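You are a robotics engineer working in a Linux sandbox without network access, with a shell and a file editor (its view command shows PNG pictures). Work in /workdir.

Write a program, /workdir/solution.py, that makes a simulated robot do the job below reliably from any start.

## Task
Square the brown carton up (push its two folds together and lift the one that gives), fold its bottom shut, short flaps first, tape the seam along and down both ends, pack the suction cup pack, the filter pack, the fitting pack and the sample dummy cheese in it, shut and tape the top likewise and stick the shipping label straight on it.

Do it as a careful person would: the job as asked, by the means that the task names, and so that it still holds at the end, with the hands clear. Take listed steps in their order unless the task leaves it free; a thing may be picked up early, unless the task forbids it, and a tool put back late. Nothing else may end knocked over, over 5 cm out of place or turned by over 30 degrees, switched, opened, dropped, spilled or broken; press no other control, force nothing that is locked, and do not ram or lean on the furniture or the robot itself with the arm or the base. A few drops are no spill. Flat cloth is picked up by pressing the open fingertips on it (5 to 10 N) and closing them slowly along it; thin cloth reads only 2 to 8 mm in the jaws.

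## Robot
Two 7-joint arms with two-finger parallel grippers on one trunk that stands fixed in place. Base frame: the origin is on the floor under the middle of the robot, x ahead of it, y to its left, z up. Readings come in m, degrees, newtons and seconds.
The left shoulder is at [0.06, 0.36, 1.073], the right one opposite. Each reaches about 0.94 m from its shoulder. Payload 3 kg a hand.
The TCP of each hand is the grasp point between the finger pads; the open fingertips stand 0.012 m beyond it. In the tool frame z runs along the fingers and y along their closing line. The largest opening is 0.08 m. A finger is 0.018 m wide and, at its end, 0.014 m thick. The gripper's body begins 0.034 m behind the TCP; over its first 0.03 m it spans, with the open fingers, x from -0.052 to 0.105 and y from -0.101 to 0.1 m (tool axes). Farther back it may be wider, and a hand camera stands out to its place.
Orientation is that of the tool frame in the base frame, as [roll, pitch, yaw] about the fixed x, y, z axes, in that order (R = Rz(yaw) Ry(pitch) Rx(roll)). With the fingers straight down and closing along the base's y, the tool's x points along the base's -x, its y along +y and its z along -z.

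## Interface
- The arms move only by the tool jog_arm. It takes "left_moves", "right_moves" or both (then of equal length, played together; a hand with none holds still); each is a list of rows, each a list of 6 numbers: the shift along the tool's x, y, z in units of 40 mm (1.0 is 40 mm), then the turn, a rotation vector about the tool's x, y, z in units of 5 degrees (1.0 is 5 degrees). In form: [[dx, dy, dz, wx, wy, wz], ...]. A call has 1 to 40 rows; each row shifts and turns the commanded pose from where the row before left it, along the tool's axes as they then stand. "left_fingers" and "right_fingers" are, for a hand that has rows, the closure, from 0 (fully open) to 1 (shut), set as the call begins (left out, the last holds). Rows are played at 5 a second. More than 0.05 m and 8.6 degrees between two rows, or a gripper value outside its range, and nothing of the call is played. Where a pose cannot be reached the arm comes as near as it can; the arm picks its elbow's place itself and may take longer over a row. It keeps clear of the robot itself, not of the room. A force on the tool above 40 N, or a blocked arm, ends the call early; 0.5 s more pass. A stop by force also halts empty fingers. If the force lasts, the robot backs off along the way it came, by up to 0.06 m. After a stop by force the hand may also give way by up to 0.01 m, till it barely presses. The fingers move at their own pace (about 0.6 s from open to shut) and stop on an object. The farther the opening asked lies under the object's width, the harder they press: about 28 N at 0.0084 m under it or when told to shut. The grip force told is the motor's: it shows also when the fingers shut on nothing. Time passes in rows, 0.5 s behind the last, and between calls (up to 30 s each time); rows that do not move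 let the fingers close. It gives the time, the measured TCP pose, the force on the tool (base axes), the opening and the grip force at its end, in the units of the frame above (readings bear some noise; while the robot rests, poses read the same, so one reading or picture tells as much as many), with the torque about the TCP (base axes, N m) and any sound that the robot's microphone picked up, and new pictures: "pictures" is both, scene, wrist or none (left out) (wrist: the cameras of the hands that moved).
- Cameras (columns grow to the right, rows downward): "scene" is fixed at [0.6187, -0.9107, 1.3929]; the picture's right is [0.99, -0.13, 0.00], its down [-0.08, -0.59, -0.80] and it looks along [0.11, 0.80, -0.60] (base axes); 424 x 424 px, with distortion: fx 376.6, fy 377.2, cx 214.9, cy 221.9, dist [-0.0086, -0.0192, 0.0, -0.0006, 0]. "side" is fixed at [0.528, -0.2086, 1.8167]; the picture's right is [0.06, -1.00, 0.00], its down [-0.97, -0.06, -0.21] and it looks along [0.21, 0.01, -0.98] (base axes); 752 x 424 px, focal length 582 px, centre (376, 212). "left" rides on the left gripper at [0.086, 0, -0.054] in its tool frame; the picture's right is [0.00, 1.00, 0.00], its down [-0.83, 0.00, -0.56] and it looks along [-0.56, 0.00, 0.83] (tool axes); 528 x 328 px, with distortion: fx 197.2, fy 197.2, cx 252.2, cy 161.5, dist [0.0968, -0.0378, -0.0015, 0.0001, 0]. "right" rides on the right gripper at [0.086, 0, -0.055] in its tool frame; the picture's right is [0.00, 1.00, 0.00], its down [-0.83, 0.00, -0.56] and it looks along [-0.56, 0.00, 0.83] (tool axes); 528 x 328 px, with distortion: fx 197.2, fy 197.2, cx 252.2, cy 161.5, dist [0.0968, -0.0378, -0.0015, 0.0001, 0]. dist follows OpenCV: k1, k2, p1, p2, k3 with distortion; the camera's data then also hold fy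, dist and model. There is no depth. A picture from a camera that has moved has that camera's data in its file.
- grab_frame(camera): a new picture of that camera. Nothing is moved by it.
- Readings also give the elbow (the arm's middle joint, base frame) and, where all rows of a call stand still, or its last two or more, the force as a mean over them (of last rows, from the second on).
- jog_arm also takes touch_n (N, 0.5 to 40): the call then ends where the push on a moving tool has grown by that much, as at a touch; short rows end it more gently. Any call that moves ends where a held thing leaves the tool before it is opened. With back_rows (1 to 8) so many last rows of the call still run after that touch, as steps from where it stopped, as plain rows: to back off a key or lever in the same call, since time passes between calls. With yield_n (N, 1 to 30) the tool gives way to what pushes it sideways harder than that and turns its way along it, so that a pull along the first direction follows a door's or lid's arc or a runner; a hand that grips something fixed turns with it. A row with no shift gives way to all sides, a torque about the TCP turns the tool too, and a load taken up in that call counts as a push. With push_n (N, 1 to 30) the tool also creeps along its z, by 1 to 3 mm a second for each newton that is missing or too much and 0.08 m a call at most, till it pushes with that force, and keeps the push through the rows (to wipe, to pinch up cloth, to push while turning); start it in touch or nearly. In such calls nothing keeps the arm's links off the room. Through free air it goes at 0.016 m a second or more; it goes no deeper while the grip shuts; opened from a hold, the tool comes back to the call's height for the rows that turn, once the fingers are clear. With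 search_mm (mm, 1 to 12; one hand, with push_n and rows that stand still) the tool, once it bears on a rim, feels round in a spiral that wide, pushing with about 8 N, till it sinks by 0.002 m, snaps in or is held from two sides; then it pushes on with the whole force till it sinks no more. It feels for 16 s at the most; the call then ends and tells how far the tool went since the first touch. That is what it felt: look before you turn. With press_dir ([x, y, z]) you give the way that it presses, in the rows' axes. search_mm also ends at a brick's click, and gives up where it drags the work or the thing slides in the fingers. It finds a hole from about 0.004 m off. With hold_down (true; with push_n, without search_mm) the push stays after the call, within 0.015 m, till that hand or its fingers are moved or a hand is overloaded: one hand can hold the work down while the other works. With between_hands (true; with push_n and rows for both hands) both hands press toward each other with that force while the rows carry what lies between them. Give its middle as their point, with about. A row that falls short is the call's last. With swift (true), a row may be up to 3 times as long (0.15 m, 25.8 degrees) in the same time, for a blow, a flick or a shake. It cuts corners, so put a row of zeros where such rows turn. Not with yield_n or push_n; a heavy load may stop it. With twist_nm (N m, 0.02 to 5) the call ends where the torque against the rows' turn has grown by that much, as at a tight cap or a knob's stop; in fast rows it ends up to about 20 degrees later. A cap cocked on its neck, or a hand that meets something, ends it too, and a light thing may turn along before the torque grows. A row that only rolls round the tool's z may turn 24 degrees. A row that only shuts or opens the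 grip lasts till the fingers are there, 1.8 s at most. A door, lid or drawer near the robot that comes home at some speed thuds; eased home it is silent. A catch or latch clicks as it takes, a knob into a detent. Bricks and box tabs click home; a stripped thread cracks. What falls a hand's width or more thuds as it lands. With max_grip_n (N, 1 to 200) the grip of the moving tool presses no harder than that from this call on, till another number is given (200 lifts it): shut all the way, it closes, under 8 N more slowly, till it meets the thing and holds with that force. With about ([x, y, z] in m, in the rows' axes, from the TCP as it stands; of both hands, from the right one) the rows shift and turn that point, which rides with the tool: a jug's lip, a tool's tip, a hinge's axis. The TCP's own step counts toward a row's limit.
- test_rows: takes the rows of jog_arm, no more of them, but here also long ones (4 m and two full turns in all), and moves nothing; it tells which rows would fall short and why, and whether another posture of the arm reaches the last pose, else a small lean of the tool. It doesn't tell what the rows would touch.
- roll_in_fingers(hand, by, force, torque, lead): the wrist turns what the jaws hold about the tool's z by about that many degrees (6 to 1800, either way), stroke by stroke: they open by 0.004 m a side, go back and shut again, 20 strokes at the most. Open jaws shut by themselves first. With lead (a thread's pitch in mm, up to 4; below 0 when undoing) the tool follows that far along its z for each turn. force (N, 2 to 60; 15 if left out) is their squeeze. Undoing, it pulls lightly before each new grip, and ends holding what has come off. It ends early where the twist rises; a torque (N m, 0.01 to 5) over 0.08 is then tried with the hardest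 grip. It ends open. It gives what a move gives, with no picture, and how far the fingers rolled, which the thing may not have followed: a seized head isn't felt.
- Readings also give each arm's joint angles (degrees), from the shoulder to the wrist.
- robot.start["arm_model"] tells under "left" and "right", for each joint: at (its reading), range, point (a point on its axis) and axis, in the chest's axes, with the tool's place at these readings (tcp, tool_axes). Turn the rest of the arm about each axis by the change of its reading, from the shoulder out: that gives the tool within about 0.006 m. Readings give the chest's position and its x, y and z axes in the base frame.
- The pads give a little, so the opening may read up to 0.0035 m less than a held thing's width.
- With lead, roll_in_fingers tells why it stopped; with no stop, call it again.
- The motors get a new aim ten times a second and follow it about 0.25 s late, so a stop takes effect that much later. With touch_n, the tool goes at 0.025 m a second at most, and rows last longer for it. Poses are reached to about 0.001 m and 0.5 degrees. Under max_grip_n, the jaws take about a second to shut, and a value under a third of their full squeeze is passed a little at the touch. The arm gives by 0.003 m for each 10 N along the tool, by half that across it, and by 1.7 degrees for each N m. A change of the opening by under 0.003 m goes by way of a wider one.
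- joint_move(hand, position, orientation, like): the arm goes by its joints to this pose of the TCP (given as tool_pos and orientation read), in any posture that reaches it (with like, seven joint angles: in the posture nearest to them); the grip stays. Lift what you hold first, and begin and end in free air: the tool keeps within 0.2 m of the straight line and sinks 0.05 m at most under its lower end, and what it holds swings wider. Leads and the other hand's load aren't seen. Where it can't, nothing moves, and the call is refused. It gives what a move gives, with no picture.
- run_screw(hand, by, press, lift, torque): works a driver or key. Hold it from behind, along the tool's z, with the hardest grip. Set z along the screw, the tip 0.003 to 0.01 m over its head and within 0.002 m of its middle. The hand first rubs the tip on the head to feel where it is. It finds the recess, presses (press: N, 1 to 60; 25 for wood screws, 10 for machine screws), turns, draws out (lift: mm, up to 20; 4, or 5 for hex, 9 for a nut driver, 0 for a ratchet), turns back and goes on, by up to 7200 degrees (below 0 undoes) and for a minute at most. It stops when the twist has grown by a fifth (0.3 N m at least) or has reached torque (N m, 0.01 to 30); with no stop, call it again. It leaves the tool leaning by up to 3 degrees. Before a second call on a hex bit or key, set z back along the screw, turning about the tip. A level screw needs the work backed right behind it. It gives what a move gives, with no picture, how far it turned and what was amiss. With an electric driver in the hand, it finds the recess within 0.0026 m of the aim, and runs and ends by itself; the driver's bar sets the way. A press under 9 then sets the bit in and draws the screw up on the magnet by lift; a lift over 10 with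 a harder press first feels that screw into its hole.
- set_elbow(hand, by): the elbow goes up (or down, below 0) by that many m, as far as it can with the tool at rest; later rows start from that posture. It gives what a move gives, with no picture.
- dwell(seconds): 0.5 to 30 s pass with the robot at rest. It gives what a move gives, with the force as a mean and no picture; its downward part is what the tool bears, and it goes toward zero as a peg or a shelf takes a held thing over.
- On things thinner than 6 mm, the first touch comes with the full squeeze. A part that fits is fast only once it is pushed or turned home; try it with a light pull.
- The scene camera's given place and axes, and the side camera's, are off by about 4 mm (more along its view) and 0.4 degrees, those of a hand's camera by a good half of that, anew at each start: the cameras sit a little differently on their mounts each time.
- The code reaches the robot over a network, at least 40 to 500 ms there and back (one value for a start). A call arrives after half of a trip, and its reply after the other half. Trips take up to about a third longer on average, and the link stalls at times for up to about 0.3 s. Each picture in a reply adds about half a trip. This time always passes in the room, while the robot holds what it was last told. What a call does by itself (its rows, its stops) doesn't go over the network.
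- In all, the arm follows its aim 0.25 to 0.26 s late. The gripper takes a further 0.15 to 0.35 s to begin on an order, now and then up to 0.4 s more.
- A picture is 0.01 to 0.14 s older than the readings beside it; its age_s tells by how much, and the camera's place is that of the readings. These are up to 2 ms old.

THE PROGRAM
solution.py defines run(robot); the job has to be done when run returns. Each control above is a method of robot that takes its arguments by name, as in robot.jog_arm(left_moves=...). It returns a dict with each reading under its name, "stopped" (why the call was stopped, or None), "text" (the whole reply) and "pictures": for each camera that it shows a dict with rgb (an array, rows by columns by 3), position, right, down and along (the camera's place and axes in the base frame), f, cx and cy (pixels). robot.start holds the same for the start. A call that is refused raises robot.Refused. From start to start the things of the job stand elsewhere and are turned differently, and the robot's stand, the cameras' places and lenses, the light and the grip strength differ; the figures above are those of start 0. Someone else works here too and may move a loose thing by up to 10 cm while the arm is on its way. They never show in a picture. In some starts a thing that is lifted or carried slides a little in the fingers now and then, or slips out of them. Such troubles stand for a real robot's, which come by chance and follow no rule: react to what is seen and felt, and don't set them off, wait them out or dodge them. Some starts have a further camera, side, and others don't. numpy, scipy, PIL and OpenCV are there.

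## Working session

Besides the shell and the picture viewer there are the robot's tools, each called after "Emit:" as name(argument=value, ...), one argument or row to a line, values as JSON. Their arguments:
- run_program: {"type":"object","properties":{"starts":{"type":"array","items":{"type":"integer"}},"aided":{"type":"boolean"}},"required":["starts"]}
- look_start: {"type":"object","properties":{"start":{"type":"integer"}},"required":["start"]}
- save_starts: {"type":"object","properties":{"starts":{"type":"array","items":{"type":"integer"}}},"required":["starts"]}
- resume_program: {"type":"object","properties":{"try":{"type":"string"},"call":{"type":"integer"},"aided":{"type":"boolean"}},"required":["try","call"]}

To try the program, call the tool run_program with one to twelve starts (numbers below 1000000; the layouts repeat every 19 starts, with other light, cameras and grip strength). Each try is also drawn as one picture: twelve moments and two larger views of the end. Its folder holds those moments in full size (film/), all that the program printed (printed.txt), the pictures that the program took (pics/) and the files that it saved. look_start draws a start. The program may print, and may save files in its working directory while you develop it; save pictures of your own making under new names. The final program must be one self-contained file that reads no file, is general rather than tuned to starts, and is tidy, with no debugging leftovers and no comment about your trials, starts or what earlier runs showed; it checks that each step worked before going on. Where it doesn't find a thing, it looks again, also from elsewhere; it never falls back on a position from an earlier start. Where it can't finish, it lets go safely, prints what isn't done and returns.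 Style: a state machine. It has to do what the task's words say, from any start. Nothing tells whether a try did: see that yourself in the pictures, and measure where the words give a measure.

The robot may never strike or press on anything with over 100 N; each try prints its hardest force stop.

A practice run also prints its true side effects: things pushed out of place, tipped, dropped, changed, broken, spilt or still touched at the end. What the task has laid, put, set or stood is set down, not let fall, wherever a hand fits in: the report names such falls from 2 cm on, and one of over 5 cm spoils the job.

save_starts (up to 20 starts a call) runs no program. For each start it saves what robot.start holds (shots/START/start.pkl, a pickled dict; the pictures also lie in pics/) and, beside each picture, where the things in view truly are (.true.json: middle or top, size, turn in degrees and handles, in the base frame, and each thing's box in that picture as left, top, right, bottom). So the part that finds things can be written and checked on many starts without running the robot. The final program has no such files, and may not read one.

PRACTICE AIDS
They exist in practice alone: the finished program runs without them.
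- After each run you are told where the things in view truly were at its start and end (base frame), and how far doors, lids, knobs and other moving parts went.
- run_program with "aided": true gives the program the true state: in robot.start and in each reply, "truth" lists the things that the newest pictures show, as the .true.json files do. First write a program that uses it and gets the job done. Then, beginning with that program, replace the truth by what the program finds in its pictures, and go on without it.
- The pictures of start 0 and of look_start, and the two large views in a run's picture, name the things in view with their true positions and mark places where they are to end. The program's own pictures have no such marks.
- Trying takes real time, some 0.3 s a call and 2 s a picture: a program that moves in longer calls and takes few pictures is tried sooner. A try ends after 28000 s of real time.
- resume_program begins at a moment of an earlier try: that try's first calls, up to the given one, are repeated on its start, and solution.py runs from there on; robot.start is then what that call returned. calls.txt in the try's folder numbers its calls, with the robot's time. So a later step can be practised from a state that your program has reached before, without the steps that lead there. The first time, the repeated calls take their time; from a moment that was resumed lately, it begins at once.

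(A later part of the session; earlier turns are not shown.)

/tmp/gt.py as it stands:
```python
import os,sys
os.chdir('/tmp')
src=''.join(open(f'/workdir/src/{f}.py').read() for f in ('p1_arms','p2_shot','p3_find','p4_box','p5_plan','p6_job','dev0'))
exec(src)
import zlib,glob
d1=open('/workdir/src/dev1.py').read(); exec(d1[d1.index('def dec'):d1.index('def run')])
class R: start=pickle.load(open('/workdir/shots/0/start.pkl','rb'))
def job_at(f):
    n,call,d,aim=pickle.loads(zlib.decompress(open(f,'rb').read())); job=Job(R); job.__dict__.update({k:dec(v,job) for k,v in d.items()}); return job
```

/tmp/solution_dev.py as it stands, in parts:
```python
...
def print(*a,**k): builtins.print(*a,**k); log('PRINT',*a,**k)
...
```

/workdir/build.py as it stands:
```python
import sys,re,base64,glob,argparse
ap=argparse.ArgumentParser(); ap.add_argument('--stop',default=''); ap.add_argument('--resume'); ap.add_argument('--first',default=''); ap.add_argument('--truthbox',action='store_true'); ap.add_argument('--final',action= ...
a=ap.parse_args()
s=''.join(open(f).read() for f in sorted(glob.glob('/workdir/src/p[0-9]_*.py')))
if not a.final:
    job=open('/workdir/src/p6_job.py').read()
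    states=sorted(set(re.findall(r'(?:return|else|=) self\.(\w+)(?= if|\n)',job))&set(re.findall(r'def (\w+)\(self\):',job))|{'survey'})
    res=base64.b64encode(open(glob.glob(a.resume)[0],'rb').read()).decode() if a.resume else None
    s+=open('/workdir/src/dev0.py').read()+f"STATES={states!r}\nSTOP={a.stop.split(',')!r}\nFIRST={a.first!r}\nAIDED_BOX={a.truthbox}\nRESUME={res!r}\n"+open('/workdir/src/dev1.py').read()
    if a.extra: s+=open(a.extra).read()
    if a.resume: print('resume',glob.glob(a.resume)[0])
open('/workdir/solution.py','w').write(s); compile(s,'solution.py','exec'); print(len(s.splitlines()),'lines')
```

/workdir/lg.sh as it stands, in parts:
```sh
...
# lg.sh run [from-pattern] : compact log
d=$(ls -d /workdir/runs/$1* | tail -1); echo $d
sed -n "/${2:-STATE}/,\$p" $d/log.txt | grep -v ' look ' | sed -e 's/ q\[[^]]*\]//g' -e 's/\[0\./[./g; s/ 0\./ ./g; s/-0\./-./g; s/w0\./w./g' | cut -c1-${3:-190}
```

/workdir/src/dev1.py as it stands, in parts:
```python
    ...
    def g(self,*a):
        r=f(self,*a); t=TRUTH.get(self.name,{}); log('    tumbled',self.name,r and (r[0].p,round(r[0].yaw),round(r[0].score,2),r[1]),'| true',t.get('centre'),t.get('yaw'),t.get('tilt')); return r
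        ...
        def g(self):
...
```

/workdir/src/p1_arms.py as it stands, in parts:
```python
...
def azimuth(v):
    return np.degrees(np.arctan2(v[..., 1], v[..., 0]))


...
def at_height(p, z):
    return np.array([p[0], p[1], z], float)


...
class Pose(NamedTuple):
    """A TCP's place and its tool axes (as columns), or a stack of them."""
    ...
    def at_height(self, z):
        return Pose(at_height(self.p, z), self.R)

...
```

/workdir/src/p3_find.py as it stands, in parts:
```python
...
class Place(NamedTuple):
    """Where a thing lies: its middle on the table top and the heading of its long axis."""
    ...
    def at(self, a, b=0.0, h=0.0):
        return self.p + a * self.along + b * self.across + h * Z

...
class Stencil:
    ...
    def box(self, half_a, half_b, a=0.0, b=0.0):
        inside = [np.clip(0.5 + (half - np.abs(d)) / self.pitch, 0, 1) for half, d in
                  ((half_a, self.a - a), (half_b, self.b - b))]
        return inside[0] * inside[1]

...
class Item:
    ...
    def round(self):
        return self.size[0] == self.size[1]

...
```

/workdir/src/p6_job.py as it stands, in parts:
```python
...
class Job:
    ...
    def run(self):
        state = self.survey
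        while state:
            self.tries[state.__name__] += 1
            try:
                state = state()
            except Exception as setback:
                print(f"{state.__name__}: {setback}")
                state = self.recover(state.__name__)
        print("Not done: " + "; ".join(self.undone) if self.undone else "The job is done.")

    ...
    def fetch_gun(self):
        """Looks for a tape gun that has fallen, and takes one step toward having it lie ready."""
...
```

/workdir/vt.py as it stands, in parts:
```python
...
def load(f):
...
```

```bash
cd /workdir && cat > /tmp/gplan.py <<'E'
exec(open('/tmp/gt.py').read())
import time
res=pickle.load(open('/tmp/fres.pkl','rb'))
for k,(P,bx) in res.items():
    f=sorted(glob.glob('/workdir/runs/'+k.replace('/','_start')+'/state_*fetch_gun*'))[0]
    try: job=job_at(f)
    except Exception as e: print(k,'nojob',e); continue
    pose=Pose(*P); job.box=Place(*bx); job.flaps='ajar'
    job.see_box=lambda:None; job.see_fallen_gun=lambda:pose
    out=[]
    job.turn_gun=lambda *a:'turn'
    job.shift_box=lambda s:'shift %s'%s[:2]
    job.push_gun=lambda g,w,f:'push at %s lean %.0f by %s F%d'%(g.pose.p.round(3),np.degrees(np.arccos(-g.pose.R[2,2])),(w[-1].p-w[0].p).round(3),f)
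    t=time.time(); r=job.fetch_gun(); dt=time.time()-t
    line='%s roll %s yaw %.0f face %d box %s -> %s (%.1fs)'%(k,pose.p.round(3),azimuth(pose.R[:,0]),round(pose.R[2,2]),job.box.p.round(2),getattr(r,'__name__',r),dt)
    if isinstance(r,str) and r.startswith('shift'):
        job.box=Place(at_height(job.spot.at(-.06),job.box.p[2]),0.)
        try: r=job.fetch_gun()
        except Setback as e: r=str(e)
        line+=' THEN %s'%getattr(r,'__name__',r)
    print(line)
E
python3 - < /tmp/gplan.py
```

```text
056/100 roll [ 1.09  -0.215  0.856] yaw 140 face 0 box [ 0.69 -0.2   0.91] -> shift [ 0.635 -0.21 ] (0.3s) THEN the right hand can't get at the fallen tape gun
056/101 roll [ 0.822 -0.374  0.883] yaw -114 face 0 box [ 0.66 -0.25  0.91] -> push at [ 0.826 -0.374  0.951] lean 22 by [ 0.092 -0.04   0.   ] F6 (0.2s)
056/102 roll [ 0.731 -0.356  0.794] yaw -180 face 0 box [ 0.69 -0.19  0.91] -> push at [ 0.731 -0.356  0.86 ] lean 0 by [ 0.  -0.1  0. ] F6 (0.1s)
056/91 roll [ 0.869 -0.254  0.794] yaw -134 face 0 box [ 0.69 -0.18  0.91] -> push at [ 0.814 -0.298  0.915] lean 12 by [-0.207 -0.318  0.   ] F6 (0.3s)
056/93 roll [ 0.863 -0.384  0.77 ] yaw -107 face -1 box [ 0.68 -0.2   0.91] -> push at [ 0.875 -0.39   0.813] lean 12 by [-0.18  -0.208  0.   ] F10 (0.1s)
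056/94 roll [ 0.79 -0.34  0.77] yaw 13 face -1 box [ 0.68 -0.21  0.91] -> push at [ 0.788 -0.332  0.814] lean 32 by [-0.027 -0.244  0.   ] F10 (0.1s)
056/96 roll [ 0.824 -0.403  0.77 ] yaw -112 face -1 box [ 0.68 -0.2   0.91] -> push at [ 0.837 -0.405  0.813] lean 12 by [-0.144 -0.213  0.   ] F10 (0.2s)
056/97 roll [ 0.851 -0.49   0.77 ] yaw -155 face -1 box [ 0.68 -0.16  0.91] -> push at [ 0.852 -0.512  0.815] lean 12 by [-0.236 -0.021  0.   ] F10 (0.4s)
056/98 roll [ 0.886 -0.276  0.77 ] yaw -117 face -1 box [ 0.68 -0.25  0.91] -> push at [ 0.902 -0.269  0.816] lean 22 by [-0.207 -0.359  0.   ] F10 (0.1s)
056/99 roll [ 1.039 -0.277  0.77 ] yaw -99 face -1 box [ 0.68 -0.21  0.91] -> shift [ 0.635 -0.21 ] (0.2s) THEN the right hand can't get at the fallen tape gun
057/100 roll [ 0.675 -0.445  0.77 ] yaw -147 face -1 box [ 0.7  -0.2   0.91] -> push at [ 0.679 -0.451  0.811] lean 0 by [-0.047 -0.117  0.   ] F10 (0.5s)
057/102 roll [ 0.856 -0.299  0.767] yaw -115 face 1 box [ 0.69 -0.21  0.91] -> push at [ 0.757 -0.371  0.809] lean 0 by [-0.127 -0.314  0.   ] F10 (0.2s)
057/91 roll [ 0.715 -0.33   0.794] yaw -9 face 0 box [ 0.68 -0.21  0.91] -> push at [ 0.715 -0.329  0.863] lean 32 by [-0.016 -0.099  0.   ] F6 (0.1s)
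057/93 roll [ 0.722 -0.324  0.794] yaw -5 face 0 box [ 0.68 -0.21  0.91] -> push at [ 0.722 -0.326  0.863] lean 44 by [-0.008 -0.1    0.   ] F6 (0.1s)
057/94 roll [ 0.789 -0.402  0.77 ] yaw -137 face -1 box [ 0.68 -0.2   0.91] -> push at [ 0.794 -0.407  0.812] lean 0 by [-0.146 -0.168  0.   ] F10 (0.2s)
057/95 roll [ 0.597 -0.467  0.77 ] yaw 154 face -1 box [ 0.68 -0.18  0.91] -> turn (0.0s)
057/96 roll [ 0.934 -0.059  0.767] yaw -148 face 1 box [ 0.69 -0.21  0.91] -> shift [ 0.635 -0.21 ] (0.5s) THEN the right hand can't get at the fallen tape gun
057/97 roll [ 0.883 -0.08   0.767] yaw 123 face 1 box [ 0.68 -0.21  0.91] -> shift [ 0.635 -0.21 ] (0.2s) THEN push at [ 0.89  -0.076  0.812] lean 32 by [-0.207 -0.473  0.   ] F10
057/98 roll [ 0.882 -0.505  0.767] yaw 88 face 1 box [ 0.68 -0.2   0.91] -> push at [ 0.893 -0.508  0.811] lean 22 by [-0.188 -0.018  0.   ] F10 (0.1s)
057/99 roll [ 0.747 -0.422  0.77 ] yaw -136 face -1 box [ 0.69 -0.2   0.91] -> push at [ 0.752 -0.427  0.811] lean 0 by [-0.083 -0.146  0.   ] F10 (0.2s)
058/103 roll [ 0.822 -0.326  0.77 ] yaw 42 face -1 box [ 0.68 -0.2   0.91] -> push at [ 0.818 -0.321  0.811] lean 0 by [-0.056 -0.231  0.   ] F10 (0.1s)
058/114 roll [ 0.953 -0.196  0.794] yaw -170 face 0 box [ 0.68 -0.21  0.91] -> shift [ 0.635 -0.21 ] (0.9s) THEN push at [ 0.833 -0.219  0.834] lean 0 by [-0.311 -0.317  0.   ] F6
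063/119 roll [ 0.781 -0.337  0.795] yaw -158 face 0 box [ 0.69 -0.21  0.91] -> push at [ 0.781 -0.336  0.864] lean 32 by [ 0.038 -0.092  0.   ] F6 (1.5s)
```

```bash
cd /workdir && python3 build.py --stop turn_over --extra /tmp/gd.py
```

```text
2430 lines
```

Emit:
run_program(
  starts=[91,92,93,94,95,96,97,98,99,100,101,102],
  aided=true,
)

```text
start 91: the program ran to its end; ended at 420 s after 137 calls; force stops 4, the hardest at 52 N; side effects: none; picture: runs/064_start91/film.png
truly, at the start (base frame, m): brown carton middle [0.764, -0.224, 0.742], turned -88.0 degrees; suction cup pack middle [0.646, -0.058, 0.758], turned 93.0 degrees; brown carton inside top [0.722, -0.226, 0.818], turned -88.0 degrees; filter pack middle [0.608, 0.171, 0.76], turned -109.0 degrees; fitting pack middle [0.691, 0.106, 0.754], turned -179.0 degrees; sample dummy cheese middle [0.827, 0.176, 0.758], turned -112.0 degrees; shipping label middle [0.902, 0.055, 0.815], turned -105.0 degrees; brown carton back bottom flap middle [0.683, -0.378, 0.751], turned to 0.0 degrees (shut 90.0, open 0.0); brown carton front bottom flap middle [0.677, -0.228, 0.742], turned to 0.0 degrees (shut 90.0, open 0.0); brown carton left bottom flap middle [0.68, -0.198, 0.748], turned to 0.0 degrees (shut 90.0, open 0.0); brown carton right bottom flap middle [0.689, -0.408, 0.744], turned to -0.0 degrees (shut 90.0, open 0.0); brown carton back wall middle [0.77, -0.374, 0.751], turned to 178.0 degrees (shut 90.0, open 0.0); brown carton left wall middle [0.762, -0.194, 0.748], turned to 2.0 degrees (shut 90.0, open 0.0); brown carton right wall middle [0.771, -0.405, 0.744], turned to 2.0 degrees (shut 90.0, open 0.0)
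truly, at the end (base frame, m): brown carton middle [0.681, -0.157, 0.864], turned -1.0 degrees; suction cup pack middle [0.615, 0.064, 0.758], turned 106.0 degrees; brown carton inside top [0.682, -0.08, 0.906], turned -1.0 degrees; filter pack middle [0.608, 0.171, 0.76], turned -109.0 degrees; fitting pack middle [0.691, 0.106, 0.754], turned -179.0 degrees; sample dummy cheese middle [0.827, 0.176, 0.758], turned -112.0 degrees; shipping label middle [0.902, 0.055, 0.815], turned -105.0 degrees; brown carton back bottom flap middle [0.692, -0.001, 0.95], turned to -3.7 degrees (shut 90.0, open 0.0); brown carton back wall middle [0.692, -0.004, 0.864], turned to 93.5 degrees (shut 90.0, open 0.0); brown carton left bottom flap middle [0.614, -0.081, 0.926], turned to 61.7 degrees (shut 90.0, open 0.0); brown carton right bottom flap middle [0.76, -0.079, 0.926], turned to 61.9 degrees (shut 90.0, open 0.0); brown carton left wall middle [0.58, -0.079, 0.864], turned to 86.5 degrees (shut 90.0, open 0.0); blue tape gun middle [0.796, -0.562, 0.769], turned -1.0 degrees; brown carton back top flap middle [0.692, -0.004, 0.778], turned to 1.1 degrees (shut 90.0, open 0.0); brown carton right wall middle [0.794, -0.081, 0.864], turned to 86.5 degrees (shut 90.0, open 0.0); brown carton front bottom flap middle [0.681, -0.188, 0.934], turned to -53.8 degrees (shut 90.0, open 0.0)
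truly, parts that move: brown carton back bottom flap turns from 90 (shut) to 0 (open) degrees: 0 at the start, -111.2 to 41.7 on the way, -3.7 at the end; brown carton front bottom flap turns from 90 (shut) to 0 (open) degrees: 0 at the start, -106.7 to 0.5 on the way, -53.8 at the end; brown carton left bottom flap turns from 90 (shut) to 0 (open) degrees: 0 at the start, -5 to 108.4 on the way, 61.7 at the end; brown carton right bottom flap turns from 90 (shut) to 0 (open) degrees: -0 at the start, -2.3 to 108.9 on the way, 61.9 at the end; brown carton back wall turns from 90 (shut) to 0 (open) degrees: 178 at the start, 46.3 to 178 on the way, 93.5 at the end; brown carton left wall turns from 90 (shut) to 0 (open) degrees: 2 at the start, 2 to 133.7 on the way, 86.5 at the end; brown carton right wall turns from 90 (shut) to 0 (open) degrees: 2 at the start, 2 to 133.7 on the way, 86.5 at the end; brown carton back top flap turns from 90 (shut) to 0 (open) degrees: 0 at the start, -1.8 to 9.8 on the way, 1.1 at the end
fold_left_flap: the left flap doesn't fold down
spread_flaps: stopped in row 15 (left hand): the force on the tool passed its limit at 46 N (the readings are from after the stop); the commanded pose is now the measured one
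spread_flaps: stopped in row 15 (left hand): the force on the tool passed its limit at 46 N (the readings are from after the stop); the commanded pose is now the measured one
spread_flaps: stopped in row 15 (left hand): the force on the tool passed its limit at 48 N (the readings are from after the stop); the commanded pose is now the measured one
spread_flaps: stopped in row 15 (left hand): the force on the tool passed its limit at 52 N (the readings are from after the stop); the commanded pose is now the measured one
Not done: shut and tape its bottom; pack the suction cup pack; pack the filter pack; pack the fitting pack; pack the sample dummy cheese; shut and tape its top; stick the label on

start 92: the program ran to its end; ended at 690 s after 276 calls; force stops 0; side effects: none; picture: runs/064_start92/film.png
truly, at the start (base frame, m): brown carton middle [0.738, -0.223, 0.742], turned -118.0 degrees; suction cup pack middle [0.696, 0.247, 0.758], turned -66.0 degrees; brown carton inside top [0.7, -0.203, 0.818], turned -118.0 degrees; filter pack middle [0.811, -0.056, 0.76], turned -48.0 degrees; fitting pack middle [0.693, -0.03, 0.754], turned 65.0 degrees; sample dummy cheese middle [0.776, 0.063, 0.758], turned -62.0 degrees; shipping label middle [0.869, 0.128, 0.815], turned -101.0 degrees; brown carton back bottom flap middle [0.592, -0.315, 0.751], turned to 0.0 degrees (shut 90.0, open 0.0); brown carton back wall middle [0.668, -0.355, 0.751], turned to 178.0 degrees (shut 90.0, open 0.0); brown carton right bottom flap middle [0.581, -0.344, 0.744], turned to -0.0 degrees (shut 90.0, open 0.0); brown carton right wall middle [0.654, -0.382, 0.744], turned to 2.0 degrees (shut 90.0, open 0.0); brown carton back top flap middle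 [0.745, -0.395, 0.751], turned to 0.0 degrees (shut 90.0, open 0.0); brown carton right top flap middle [0.727, -0.42, 0.744], turned to -0.0 degrees (shut 90.0, open 0.0); brown carton front bottom flap middle [0.661, -0.182, 0.742], turned to 0.0 degrees (shut 90.0, open 0.0); brown carton left bottom flap middle [0.679, -0.158, 0.748], turned to 0.0 degrees (shut 90.0, open 0.0); brown carton left wall middle [0.752, -0.196, 0.748], turned to 2.0 degrees (shut 90.0, open 0.0)
truly, at the end (base frame, m): brown carton middle [0.694, -0.279, 0.864], turned 4.0 degrees; suction cup pack middle [0.696, 0.247, 0.758], turned -66.0 degrees; brown carton inside top [0.689, -0.202, 0.906], turned 4.0 degrees; filter pack middle [0.673, 0.084, 0.76], turned -70.0 degrees; fitting pack middle [0.6, 0.01, 0.754], turned 118.0 degrees; sample dummy cheese middle [0.776, 0.063, 0.758], turned -62.0 degrees; shipping label middle [0.869, 0.128, 0.815], turned -101.0 degrees; brown carton right bottom flap middle [0.76, -0.196, 0.908], turned to 89.8 degrees (shut 90.0, open 0.0); brown carton back bottom flap middle [0.692, -0.163, 0.912], turned to 90.1 degrees (shut 90.0, open 0.0); brown carton front bottom flap middle [0.691, -0.241, 0.912], turned to 90.1 degrees (shut 90.0, open 0.0); brown carton right wall middle [0.798, -0.195, 0.864], turned to 87.7 degrees (shut 90.0, open 0.0); brown carton back wall middle [0.689, -0.125, 0.864], turned to 92.3 degrees (shut 90.0, open 0.0); brown carton left bottom flap middle [0.623, -0.208, 0.908], turned to 89.8 degrees (shut 90.0, open 0.0); brown carton right top flap middle [0.798, -0.195, 0.782], turned to -0.0 degrees (shut 90.0, open 0.0); brown carton left wall middle [0.585, -0.209, 0.864], turned to 87.7 degrees (shut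 90.0, open 0.0); brown carton back top flap middle [0.689, -0.126, 0.778], turned to 1.1 degrees (shut 90.0, open 0.0)
truly, parts that move: brown carton back bottom flap turns from 90 (shut) to 0 (open) degrees: 0 at the start, -107.8 to 90.3 on the way, 90.1 at the end; brown carton back wall turns from 90 (shut) to 0 (open) degrees: 178 at the start, 45 to 178 on the way, 92.3 at the end; brown carton right bottom flap turns from 90 (shut) to 0 (open) degrees: -0 at the start, -2.1 to 105.9 on the way, 89.8 at the end; brown carton right wall turns from 90 (shut) to 0 (open) degrees: 2 at the start, 2 to 135 on the way, 87.7 at the end; brown carton back top flap turns from 90 (shut) to 0 (open) degrees: 0 at the start, -1 to 9 on the way, 1.1 at the end; brown carton right top flap turns from 90 (shut) to 0 (open) degrees: -0 at the start, -0 to -0 on the way, -0 at the end; brown carton front bottom flap turns from 90 (shut) to 0 (open) degrees: 0 at the start, -112.2 to 90.4 on the way, 90.1 at the end; brown carton left bottom flap turns from 90 (shut) to 0 (open) degrees: 0 at the start, -4.4 to 107.9 on the way, 89.8 at the end
tape_far_half: the held thing left the tool (injected)
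check_tape: tape is missing from the seam or from an end
fold_right_flap: the right flap doesn't fold down
fold_right_flap: the right flap doesn't fold down
Not done: pack the suction cup pack; pack the filter pack; pack the fitting pack; pack the sample dummy cheese; shut and tape its top; stick the label on

start 93: the program ran to its end; ended at 696 s after 270 calls; force stops 0; side effects: none; picture: runs/064_start93/film.png
truly, at the start (base frame, m): brown carton middle [0.681, -0.142, 0.742], turned -52.0 degrees; suction cup pack middle [0.679, 0.108, 0.758], turned -149.0 degrees; brown carton inside top [0.648, -0.168, 0.818], turned -52.0 degrees; filter pack middle [0.581, 0.072, 0.76], turned -57.0 degrees; fitting pack middle [0.727, 0.279, 0.754], turned 126.0 degrees; sample dummy cheese middle [0.794, 0.072, 0.758], turned -120.0 degrees; shipping label middle [0.921, 0.101, 0.815], turned -82.0 degrees; brown carton left bottom flap middle [0.598, -0.169, 0.748], turned to 0.0 degrees (shut 90.0, open 0.0); brown carton front bottom flap middle [0.613, -0.195, 0.742], turned to 0.0 degrees (shut 90.0, open 0.0); brown carton left wall middle [0.663, -0.119, 0.748], turned to 2.0 degrees (shut 90.0, open 0.0); brown carton back bottom flap middle [0.705, -0.314, 0.751], turned to 0.0 degrees (shut 90.0, open 0.0); brown carton back wall middle [0.773, -0.261, 0.751], turned to 178.0 degrees (shut 90.0, open 0.0); brown carton left top flap middle [0.728, -0.068, 0.748], turned to 0.0 degrees (shut 90.0, open 0.0); brown carton front top flap middle [0.75, -0.09, 0.742], turned to 0.0 degrees (shut 90.0, open 0.0); label feeder middle [0.947, 0.104, 0.777], turned -82.0 degrees
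truly, at the end (base frame, m): brown carton middle [0.686, -0.273, 0.864], turned 5.0 degrees; suction cup pack middle [0.679, 0.108, 0.758], turned -149.0 degrees; brown carton inside top [0.68, -0.197, 0.906], turned 5.0 degrees; filter pack middle [0.581, 0.072, 0.76], turned -57.0 degrees; fitting pack middle [0.727, 0.279, 0.754], turned 126.0 degrees; sample dummy cheese middle [0.794, 0.072, 0.758], turned -120.0 degrees; shipping label middle [0.921, 0.101, 0.815], turned -82.0 degrees; brown carton right bottom flap middle [0.751, -0.189, 0.908], turned to 89.9 degrees (shut 90.0, open 0.0); brown carton back bottom flap middle [0.683, -0.158, 0.912], turned to 90.2 degrees (shut 90.0, open 0.0); brown carton front bottom flap middle [0.683, -0.235, 0.912], turned to 90.2 degrees (shut 90.0, open 0.0); brown carton right wall middle [0.79, -0.188, 0.864], turned to 87.6 degrees (shut 90.0, open 0.0); brown carton left bottom flap middle [0.615, -0.203, 0.908], turned to 89.9 degrees (shut 90.0, open 0.0); brown carton back wall middle [0.68, -0.12, 0.864], turned to 92.4 degrees (shut 90.0, open 0.0); brown carton right top flap middle [0.79, -0.188, 0.782], turned to -0.0 degrees (shut 90.0, open 0.0); brown carton left wall middle [0.576, -0.205, 0.864], turned to 87.6 degrees (shut 90.0, open 0.0); brown carton back top flap middle [0.68, -0.121, 0.778], turned to 1.6 degrees (shut 90.0, open 0.0)
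truly, parts that move: brown carton left bottom flap turns from 90 (shut) to 0 (open) degrees: 0 at the start, -4.7 to 109.3 on the way, 89.9 at the end; brown carton front bottom flap turns from 90 (shut) to 0 (open) degrees: 0 at the start, -105.4 to 90.3 on the way, 90.2 at the end; brown carton left wall turns from 90 (shut) to 0 (open) degrees: 2 at the start, 2 to 134.1 on the way, 87.6 at the end; brown carton back bottom flap turns from 90 (shut) to 0 (open) degrees: 0 at the start, -113.1 to 90.3 on the way, 90.2 at the end; brown carton back wall turns from 90 (shut) to 0 (open) degrees: 178 at the start, 45.9 to 178 on the way, 92.4 at the end; brown carton left top flap turns from 90 (shut) to 0 (open) degrees: 0 at the start, 0 to 0 on the way, 0 at the end; brown carton front top flap turns from 90 (shut) to 0 (open) degrees: 0 at the start, -1.7 to 10.8 on the way, 0.7 at the end; brown carton back top flap turns from 90 (shut) to 0 (open) degrees: 0 at the start, -0.5 to 8.6 on the way, 1.6 at the end
aim_gun: the held thing left the tool (injected)
return_gun: stopped in row 20 (right hand): the held thing left the tool; the commanded pose is now the measured one
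Not done: pack the suction cup pack; pack the filter pack; pack the fitting pack; pack the sample dummy cheese; shut and tape its top; stick the label on

start 94: the program ran to its end; ended at 738 s after 276 calls; force stops 0; side effects: none; picture: runs/064_start94/film.png
truly, at the start (base frame, m): brown carton middle [0.715, -0.205, 0.742], turned -90.0 degrees; suction cup pack middle [0.605, 0.125, 0.758], turned -86.0 degrees; brown carton inside top [0.673, -0.205, 0.818], turned -90.0 degrees; filter pack middle [0.592, -0.041, 0.76], turned 154.0 degrees; fitting pack middle [0.694, 0.083, 0.754], turned -85.0 degrees; sample dummy cheese middle [0.772, -0.041, 0.758], turned 162.0 degrees; shipping label middle [0.87, 0.065, 0.815], turned -90.0 degrees; brown carton back bottom flap middle [0.629, -0.355, 0.751], turned to 0.0 degrees (shut 90.0, open 0.0); brown carton front bottom flap middle [0.629, -0.205, 0.742], turned to 0.0 degrees (shut 90.0, open 0.0); brown carton right bottom flap middle [0.632, -0.385, 0.744], turned to -0.0 degrees (shut 90.0, open 0.0); brown carton left bottom flap middle [0.632, -0.175, 0.748], turned to 0.0 degrees (shut 90.0, open 0.0); brown carton back wall middle [0.715, -0.355, 0.751], turned to 178.0 degrees (shut 90.0, open 0.0); brown carton right wall middle [0.715, -0.386, 0.744], turned to 2.0 degrees (shut 90.0, open 0.0); brown carton left wall middle [0.715, -0.175, 0.748], turned to 2.0 degrees (shut 90.0, open 0.0); brown carton back top flap middle [0.801, -0.355, 0.751], turned to 0.0 degrees (shut 90.0, open 0.0); brown carton right top flap middle [0.797, -0.385, 0.744], turned to -0.0 degrees (shut 90.0, open 0.0)
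truly, at the end (base frame, m): brown carton middle [0.029, -0.441, 0.155], turned -83.0 degrees; suction cup pack middle [0.605, 0.125, 0.758], turned -86.0 degrees; brown carton inside top [0.071, -0.436, 0.079], turned -83.0 degrees; filter pack middle [0.6, 0.013, 0.76], turned 118.0 degrees; fitting pack middle [0.694, 0.083, 0.754], turned -85.0 degrees; sample dummy cheese middle [0.575, 0.216, 0.758], turned 143.0 degrees; shipping label middle [0.87, 0.065, 0.815], turned -90.0 degrees; blue tape gun middle [0.652, -0.516, 0.769], turned -131.0 degrees; label feeder middle [0.896, 0.065, 0.777], turned -90.0 degrees
truly, parts that move: brown carton back bottom flap turns from 90 (shut) to 0 (open) degrees: 0 at the start, -106.1 to 90.3 on the way, 71.7 at the end; brown carton front bottom flap turns from 90 (shut) to 0 (open) degrees: 0 at the start, -111.9 to 90.3 on the way, 43 at the end; brown carton right bottom flap turns from 90 (shut) to 0 (open) degrees: -0 at the start, -2 to 109.8 on the way, 88.6 at the end; brown carton left bottom flap turns from 90 (shut) to 0 (open) degrees: 0 at the start, -5.6 to 108.9 on the way, 88.4 at the end; brown carton back wall turns from 90 (shut) to 0 (open) degrees: 178 at the start, 46.6 to 178 on the way, 90.3 at the end; brown carton right wall turns from 90 (shut) to 0 (open) degrees: 2 at the start, 2 to 133.4 on the way, 89.7 at the end; brown carton left wall turns from 90 (shut) to 0 (open) degrees: 2 at the start, 2 to 133.4 on the way, 89.9 at the end; brown carton back top flap turns from 90 (shut) to 0 (open) degrees: 0 at the start, -0.1 to 10.1 on the way, 0.4 at the end
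aim_gun: the held thing left the tool (injected)
aim_gun: stopped in row 1 (right hand): the held thing left the tool; the commanded pose is now the measured one
fetch_gun: the carton is not to be seen
fetch_gun: the carton is not to be seen
fetch_gun: the carton is not to be seen
fetch_gun: the carton is not to be seen
Not done: shut and tape its bottom; pack the suction cup pack; pack the filter pack; pack the fitting pack; pack the sample dummy cheese; shut and tape its top; stick the label on; put the tape gun back

start 95: the program ran to its end; ended at 607 s after 225 calls; force stops 1, the hardest at 42 N; side effects: none; picture: runs/064_start95/film.png
truly, at the start (base frame, m): brown carton middle [0.667, -0.21, 0.742], turned -76.0 degrees; suction cup pack middle [0.607, 0.105, 0.758], turned -22.0 degrees; brown carton inside top [0.627, -0.22, 0.818], turned -76.0 degrees; filter pack middle [0.691, 0.004, 0.76], turned 52.0 degrees; fitting pack middle [0.772, 0.056, 0.754], turned 77.0 degrees; sample dummy cheese middle [0.779, 0.196, 0.758], turned -177.0 degrees; shipping label middle [0.872, 0.017, 0.815], turned -88.0 degrees; brown carton left bottom flap middle [0.58, -0.201, 0.748], turned to 0.0 degrees (shut 90.0, open 0.0); brown carton front bottom flap middle [0.584, -0.231, 0.742], turned to 0.0 degrees (shut 90.0, open 0.0); brown carton back bottom flap middle [0.62, -0.376, 0.751], turned to 0.0 degrees (shut 90.0, open 0.0); brown carton left wall middle [0.66, -0.181, 0.748], turned to 2.0 degrees (shut 90.0, open 0.0); brown carton back wall middle [0.704, -0.355, 0.751], turned to 178.0 degrees (shut 90.0, open 0.0); brown carton left top flap middle [0.74, -0.161, 0.748], turned to 0.0 degrees (shut 90.0, open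 0.0); brown carton front top flap middle [0.751, -0.189, 0.742], turned to 0.0 degrees (shut 90.0, open 0.0); brown carton back top flap middle [0.788, -0.334, 0.751], turned to 0.0 degrees (shut 90.0, open 0.0); label feeder middle [0.898, 0.017, 0.777], turned -88.0 degrees
truly, at the end (base frame, m): brown carton middle [0.223, -0.244, 0.018], turned -161.0 degrees; suction cup pack middle [0.607, 0.105, 0.758], turned -22.0 degrees; brown carton inside top [0.221, -0.202, 0.095], turned -161.0 degrees; filter pack middle [0.697, 0.072, 0.76], turned -16.0 degrees; fitting pack middle [0.588, 0.217, 0.754], turned 54.0 degrees; sample dummy cheese middle [0.779, 0.196, 0.758], turned -177.0 degrees; shipping label middle [0.872, 0.017, 0.815], turned -88.0 degrees; blue tape gun middle [0.728, -0.539, 0.769], turned 1.0 degrees; label feeder middle [0.898, 0.017, 0.777], turned -88.0 degrees
truly, parts that move: brown carton left bottom flap turns from 90 (shut) to 0 (open) degrees: 0 at the start, -5.3 to 108.9 on the way, 90 at the end; brown carton front bottom flap turns from 90 (shut) to 0 (open) degrees: 0 at the start, -108.1 to 90.3 on the way, 22.5 at the end; brown carton back bottom flap turns from 90 (shut) to 0 (open) degrees: 0 at the start, -107.3 to 90.4 on the way, 90.3 at the end; brown carton left wall turns from 90 (shut) to 0 (open) degrees: 2 at the start, 2 to 135 on the way, 87.5 at the end; brown carton back wall turns from 90 (shut) to 0 (open) degrees: 178 at the start, 45 to 178 on the way, 92.5 at the end; brown carton left top flap turns from 90 (shut) to 0 (open) degrees: 0 at the start, 0 to 0 on the way, 0 at the end; brown carton front top flap turns from 90 (shut) to 0 (open) degrees: 0 at the start, -2.6 to 2.6 on the way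, 0.7 at the end; brown carton back top flap turns from 90 (shut) to 0 (open) degrees: 0 at the start, -1.7 to 5.8 on the way, 0.1 at the end
aim_gun: the held thing left the tool (injected)
return_gun: stopped in row 9 (right hand): the force on the tool passed its limit at 42 N (the readings are from after the stop); the commanded pose is now the measured one
return_gun: stopped in row 13 (right hand): the held thing left the tool; the commanded pose is now the measured one
cut_tape: the tape was not heard to snap
cut_tape: the tape gun has caught on the carton's edge
cut_tape: the tape gun has caught on the carton's edge
cut_tape: the tape gun has caught on the carton's edge
cut_tape: the tape gun has caught on the carton's edge
fold_right_flap: the right flap doesn't fold down
fold_right_flap: the right flap doesn't fold down
fold_right_flap: the right flap doesn't fold down
fold_right_flap: the right flap doesn't fold down
Not done: shut and tape its bottom; pack the suction cup pack; pack the filter pack; pack the fitting pack; pack the sample dummy cheese; shut and tape its top; stick the label on

start 96: the program ran to its end; ended at 503 s after 204 calls; force stops 0; side effects: none; picture: runs/064_start96/film.png
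truly, at the start (base frame, m): brown carton middle [0.696, -0.245, 0.742], turned -85.0 degrees; suction cup pack middle [0.585, -0.003, 0.758], turned -155.0 degrees; brown carton inside top [0.654, -0.249, 0.818], turned -85.0 degrees; filter pack middle [0.667, 0.215, 0.76], turned -136.0 degrees; fitting pack middle [0.721, 0.115, 0.754], turned -179.0 degrees; sample dummy cheese middle [0.691, -0.071, 0.758], turned -44.0 degrees; shipping label middle [0.898, 0.049, 0.815], turned -59.0 degrees; brown carton back bottom flap middle [0.625, -0.402, 0.751], turned to 0.0 degrees (shut 90.0, open 0.0); brown carton front bottom flap middle [0.61, -0.253, 0.742], turned to 0.0 degrees (shut 90.0, open 0.0); brown carton left bottom flap middle [0.611, -0.223, 0.748], turned to 0.0 degrees (shut 90.0, open 0.0); brown carton right bottom flap middle [0.631, -0.432, 0.744], turned to -0.0 degrees (shut 90.0, open 0.0); brown carton back wall middle [0.711, -0.394, 0.751], turned to 178.0 degrees (shut 90.0, open 0.0); brown carton left wall middle [0.693, -0.215, 0.748], turned to 2.0 degrees (shut 90.0, open 0.0); brown carton back top flap middle [0.797, -0.386, 0.751], turned to 0.0 degrees (shut 90.0, open 0.0); brown carton left top flap middle [0.776, -0.207, 0.748], turned to 0.0 degrees (shut 90.0, open 0.0); brown carton front top flap middle [0.782, -0.237, 0.742], turned to 0.0 degrees (shut 90.0, open 0.0)
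truly, at the end (base frame, m): brown carton middle [0.697, -0.277, 0.864], turned 1.0 degrees; suction cup pack middle [0.589, 0.071, 0.758], turned -87.0 degrees; brown carton inside top [0.696, -0.2, 0.906], turned 1.0 degrees; filter pack middle [0.667, 0.215, 0.76], turned -136.0 degrees; fitting pack middle [0.721, 0.115, 0.754], turned -179.0 degrees; sample dummy cheese middle [0.697, 0.036, 0.758], turned -46.0 degrees; shipping label middle [0.898, 0.049, 0.815], turned -59.0 degrees; brown carton right bottom flap middle [0.765, -0.198, 0.908], turned to 89.9 degrees (shut 90.0, open 0.0); brown carton back bottom flap middle [0.696, -0.161, 0.912], turned to 90.2 degrees (shut 90.0, open 0.0); brown carton front bottom flap middle [0.696, -0.238, 0.912], turned to 90.2 degrees (shut 90.0, open 0.0); brown carton right wall middle [0.803, -0.198, 0.864], turned to 89.6 degrees (shut 90.0, open 0.0); brown carton left bottom flap middle [0.627, -0.201, 0.908], turned to 89.9 degrees (shut 90.0, open 0.0); brown carton back wall middle [0.695, -0.123, 0.864], turned to 90.4 degrees (shut 90.0, open 0.0); brown carton right top flap middle [0.803, -0.198, 0.782], turned to -0.0 degrees (shut 90.0, open 0.0); brown carton left wall middle [0.589, -0.202, 0.864], turned to 89.6 degrees (shut 90.0, open 0.0); brown carton back top flap middle [0.695, -0.124, 0.778], turned to 1.5 degrees (shut 90.0, open 0.0)
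truly, parts that move: brown carton back bottom flap turns from 90 (shut) to 0 (open) degrees: 0 at the start, -107.5 to 90.3 on the way, 90.2 at the end; brown carton front bottom flap turns from 90 (shut) to 0 (open) degrees: 0 at the start, -110.6 to 90.3 on the way, 90.2 at the end; brown carton left bottom flap turns from 90 (shut) to 0 (open) degrees: 0 at the start, -5.1 to 107.9 on the way, 89.9 at the end; brown carton right bottom flap turns from 90 (shut) to 0 (open) degrees: -0 at the start, -2.1 to 107.3 on the way, 89.9 at the end; brown carton back wall turns from 90 (shut) to 0 (open) degrees: 178 at the start, 45 to 178 on the way, 90.4 at the end; brown carton left wall turns from 90 (shut) to 0 (open) degrees: 2 at the start, 2 to 135 on the way, 89.6 at the end; brown carton back top flap turns from 90 (shut) to 0 (open) degrees: 0 at the start, -1 to 8.9 on the way, 1.5 at the end; brown carton left top flap turns from 90 (shut) to 0 (open) degrees: 0 at the start, 0 to 0 on the way, 0 at the end
clear_room: stopped in row 5 (left hand): the held thing left the tool; the commanded pose is now the measured one
clear_room: stopped in row 5 (left hand): the held thing left the tool; the commanded pose is now the measured one
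aim_gun: the held thing left the tool (injected)
Not done: pack the suction cup pack; pack the filter pack; pack the fitting pack; pack the sample dummy cheese; shut and tape its top; stick the label on

start 97: the program ran to its end; ended at 490 s after 195 calls; force stops 0; side effects: none; picture: runs/064_start97/film.png
truly, at the start (base frame, m): brown carton middle [0.665, -0.135, 0.742], turned -91.0 degrees; suction cup pack middle [0.629, 0.198, 0.758], turned 148.0 degrees; brown carton inside top [0.623, -0.134, 0.818], turned -91.0 degrees; filter pack middle [0.646, 0.057, 0.76], turned 95.0 degrees; fitting pack middle [0.74, 0.186, 0.754], turned 160.0 degrees; sample dummy cheese middle [0.776, 0.021, 0.758], turned -95.0 degrees; shipping label middle [0.87, 0.115, 0.815], turned -90.0 degrees; brown carton back bottom flap middle [0.576, -0.283, 0.751], turned to 0.0 degrees (shut 90.0, open 0.0); brown carton front bottom flap middle [0.579, -0.133, 0.742], turned to 0.0 degrees (shut 90.0, open 0.0); brown carton left bottom flap middle [0.584, -0.103, 0.748], turned to 0.0 degrees (shut 90.0, open 0.0); brown carton right bottom flap middle [0.58, -0.313, 0.744], turned to -0.0 degrees (shut 90.0, open 0.0); brown carton back wall middle [0.663, -0.285, 0.751], turned to 178.0 degrees (shut 90.0, open 0.0); brown carton left wall middle [0.666, -0.105, 0.748], turned to 2.0 degrees (shut 90.0, open 0.0); label feeder middle [0.896, 0.115, 0.777], turned -90.0 degrees; brown carton right wall middle [0.662, -0.315, 0.744], turned to 2.0 degrees (shut 90.0, open 0.0); brown carton back top flap middle [0.749, -0.286, 0.751], turned to 0.0 degrees (shut 90.0, open 0.0)
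truly, at the end (base frame, m): brown carton middle [0.531, -0.429, 0.864], turned -95.0 degrees; suction cup pack middle [0.629, 0.198, 0.758], turned 148.0 degrees; brown carton inside top [0.608, -0.436, 0.906], turned -95.0 degrees; filter pack middle [0.646, 0.057, 0.76], turned 95.0 degrees; fitting pack middle [0.74, 0.186, 0.754], turned 160.0 degrees; sample dummy cheese middle [0.776, 0.021, 0.758], turned -95.0 degrees; shipping label middle [0.87, 0.115, 0.815], turned -90.0 degrees; brown carton right bottom flap middle [0.603, -0.507, 0.909], turned to 88.5 degrees (shut 90.0, open 0.0); brown carton back bottom flap middle [0.656, -0.446, 0.939], turned to 46.0 degrees (shut 90.0, open 0.0); brown carton right wall middle [0.598, -0.545, 0.864], turned to 87.7 degrees (shut 90.0, open 0.0); brown carton front bottom flap middle [0.557, -0.431, 0.94], turned to 43.4 degrees (shut 90.0, open 0.0); brown carton back wall middle [0.684, -0.449, 0.864], turned to 92.3 degrees (shut 90.0, open 0.0); brown carton left bottom flap middle [0.612, -0.37, 0.909], turned to 88.4 degrees (shut 90.0, open 0.0); brown carton right top flap middle [0.597, -0.545, 0.782], turned to -0.4 degrees (shut 90.0, open 0.0); blue tape gun middle [0.74, -0.649, 0.769], turned -78.0 degrees; brown carton back top flap middle [0.684, -0.449, 0.778], turned to -0.7 degrees (shut 90.0, open 0.0)
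truly, parts that move: brown carton back bottom flap turns from 90 (shut) to 0 (open) degrees: 0 at the start, -108 to 90.3 on the way, 46 at the end; brown carton front bottom flap turns from 90 (shut) to 0 (open) degrees: 0 at the start, -109.1 to 90.3 on the way, 43.4 at the end; brown carton left bottom flap turns from 90 (shut) to 0 (open) degrees: 0 at the start, -4.4 to 107.5 on the way, 88.4 at the end; brown carton right bottom flap turns from 90 (shut) to 0 (open) degrees: -0 at the start, -1.4 to 113.4 on the way, 88.5 at the end; brown carton back wall turns from 90 (shut) to 0 (open) degrees: 178 at the start, 45 to 178 on the way, 92.3 at the end; brown carton left wall turns from 90 (shut) to 0 (open) degrees: 2 at the start, 2 to 135 on the way, 87.7 at the end; brown carton right wall turns from 90 (shut) to 0 (open) degrees: 2 at the start, 2 to 135 on the way, 87.7 at the end; brown carton back top flap turns from 90 (shut) to 0 (open) degrees: 0 at the start, -2.5 to 5.6 on the way, -0.7 at the end
tape_far_half: the held thing left the tool (injected)
fetch_gun: stopped in row 39 (right hand): the arm was blocked (forearm on something outside); the commanded pose is now the measured one
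fetch_gun: the carton is not to be seen
fetch_gun: the carton is not to be seen
fetch_gun: the carton is not to be seen
Not done: shut and tape its bottom; pack the suction cup pack; pack the filter pack; pack the fitting pack; pack the sample dummy cheese; shut and tape its top; stick the label on; put the tape gun back

start 98: the program ran to its end; ended at 433 s after 150 calls; force stops 0; side effects: none; picture: runs/064_start98/film.png
truly, at the start (base frame, m): brown carton middle [0.727, -0.324, 0.742], turned -89.0 degrees; suction cup pack middle [0.686, 0.18, 0.758], turned -13.0 degrees; brown carton inside top [0.685, -0.324, 0.818], turned -89.0 degrees; filter pack middle [0.685, -0.067, 0.76], turned 39.0 degrees; fitting pack middle [0.615, 0.025, 0.754], turned 11.0 degrees; sample dummy cheese middle [0.865, -0.163, 0.758], turned 12.0 degrees; shipping label middle [0.866, 0.069, 0.815], turned -90.0 degrees; brown carton left bottom flap middle [0.644, -0.295, 0.748], turned to 0.0 degrees (shut 90.0, open 0.0); brown carton front bottom flap middle [0.64, -0.325, 0.742], turned to 0.0 degrees (shut 90.0, open 0.0); brown carton back bottom flap middle [0.642, -0.475, 0.751], turned to 0.0 degrees (shut 90.0, open 0.0); brown carton left wall middle [0.726, -0.294, 0.748], turned to 2.0 degrees (shut 90.0, open 0.0); label feeder middle [0.892, 0.069, 0.777], turned -90.0 degrees; brown carton right bottom flap middle [0.646, -0.505, 0.744], turned to -0.0 degrees (shut 90.0, open 0.0); brown carton back wall middle [0.728, -0.474, 0.751], turned to 178.0 degrees (shut 90.0, open 0.0); brown carton right wall middle [0.729, -0.504, 0.744], turned to 2.0 degrees (shut 90.0, open 0.0)
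truly, at the end (base frame, m): brown carton middle [0.683, -0.218, 0.864], turned 12.0 degrees; suction cup pack middle [0.686, 0.18, 0.758], turned -13.0 degrees; brown carton inside top [0.666, -0.143, 0.906], turned 12.0 degrees; filter pack middle [0.708, 0.085, 0.76], turned 33.0 degrees; fitting pack middle [0.636, 0.012, 0.754], turned -71.0 degrees; sample dummy cheese middle [0.585, 0.106, 0.758], turned 20.0 degrees; shipping label middle [0.866, 0.069, 0.815], turned -90.0 degrees; brown carton back bottom flap middle [0.661, -0.089, 0.942], turned to 37.8 degrees (shut 90.0, open 0.0); brown carton back wall middle [0.657, -0.067, 0.864], turned to 92.6 degrees (shut 90.0, open 0.0); blue tape gun middle [0.762, -0.666, 0.769], turned 23.0 degrees; brown carton left bottom flap middle [0.602, -0.158, 0.913], turned to 82.5 degrees (shut 90.0, open 0.0); brown carton back top flap middle [0.657, -0.067, 0.778], turned to 0.7 degrees (shut 90.0, open 0.0); brown carton front bottom flap middle [0.685, -0.229, 0.949], turned to -16.5 degrees (shut 90.0, open 0.0); label feeder middle [0.892, 0.069, 0.777], turned -90.0 degrees; brown carton left wall middle [0.565, -0.165, 0.864], turned to 87.4 degrees (shut 90.0, open 0.0)
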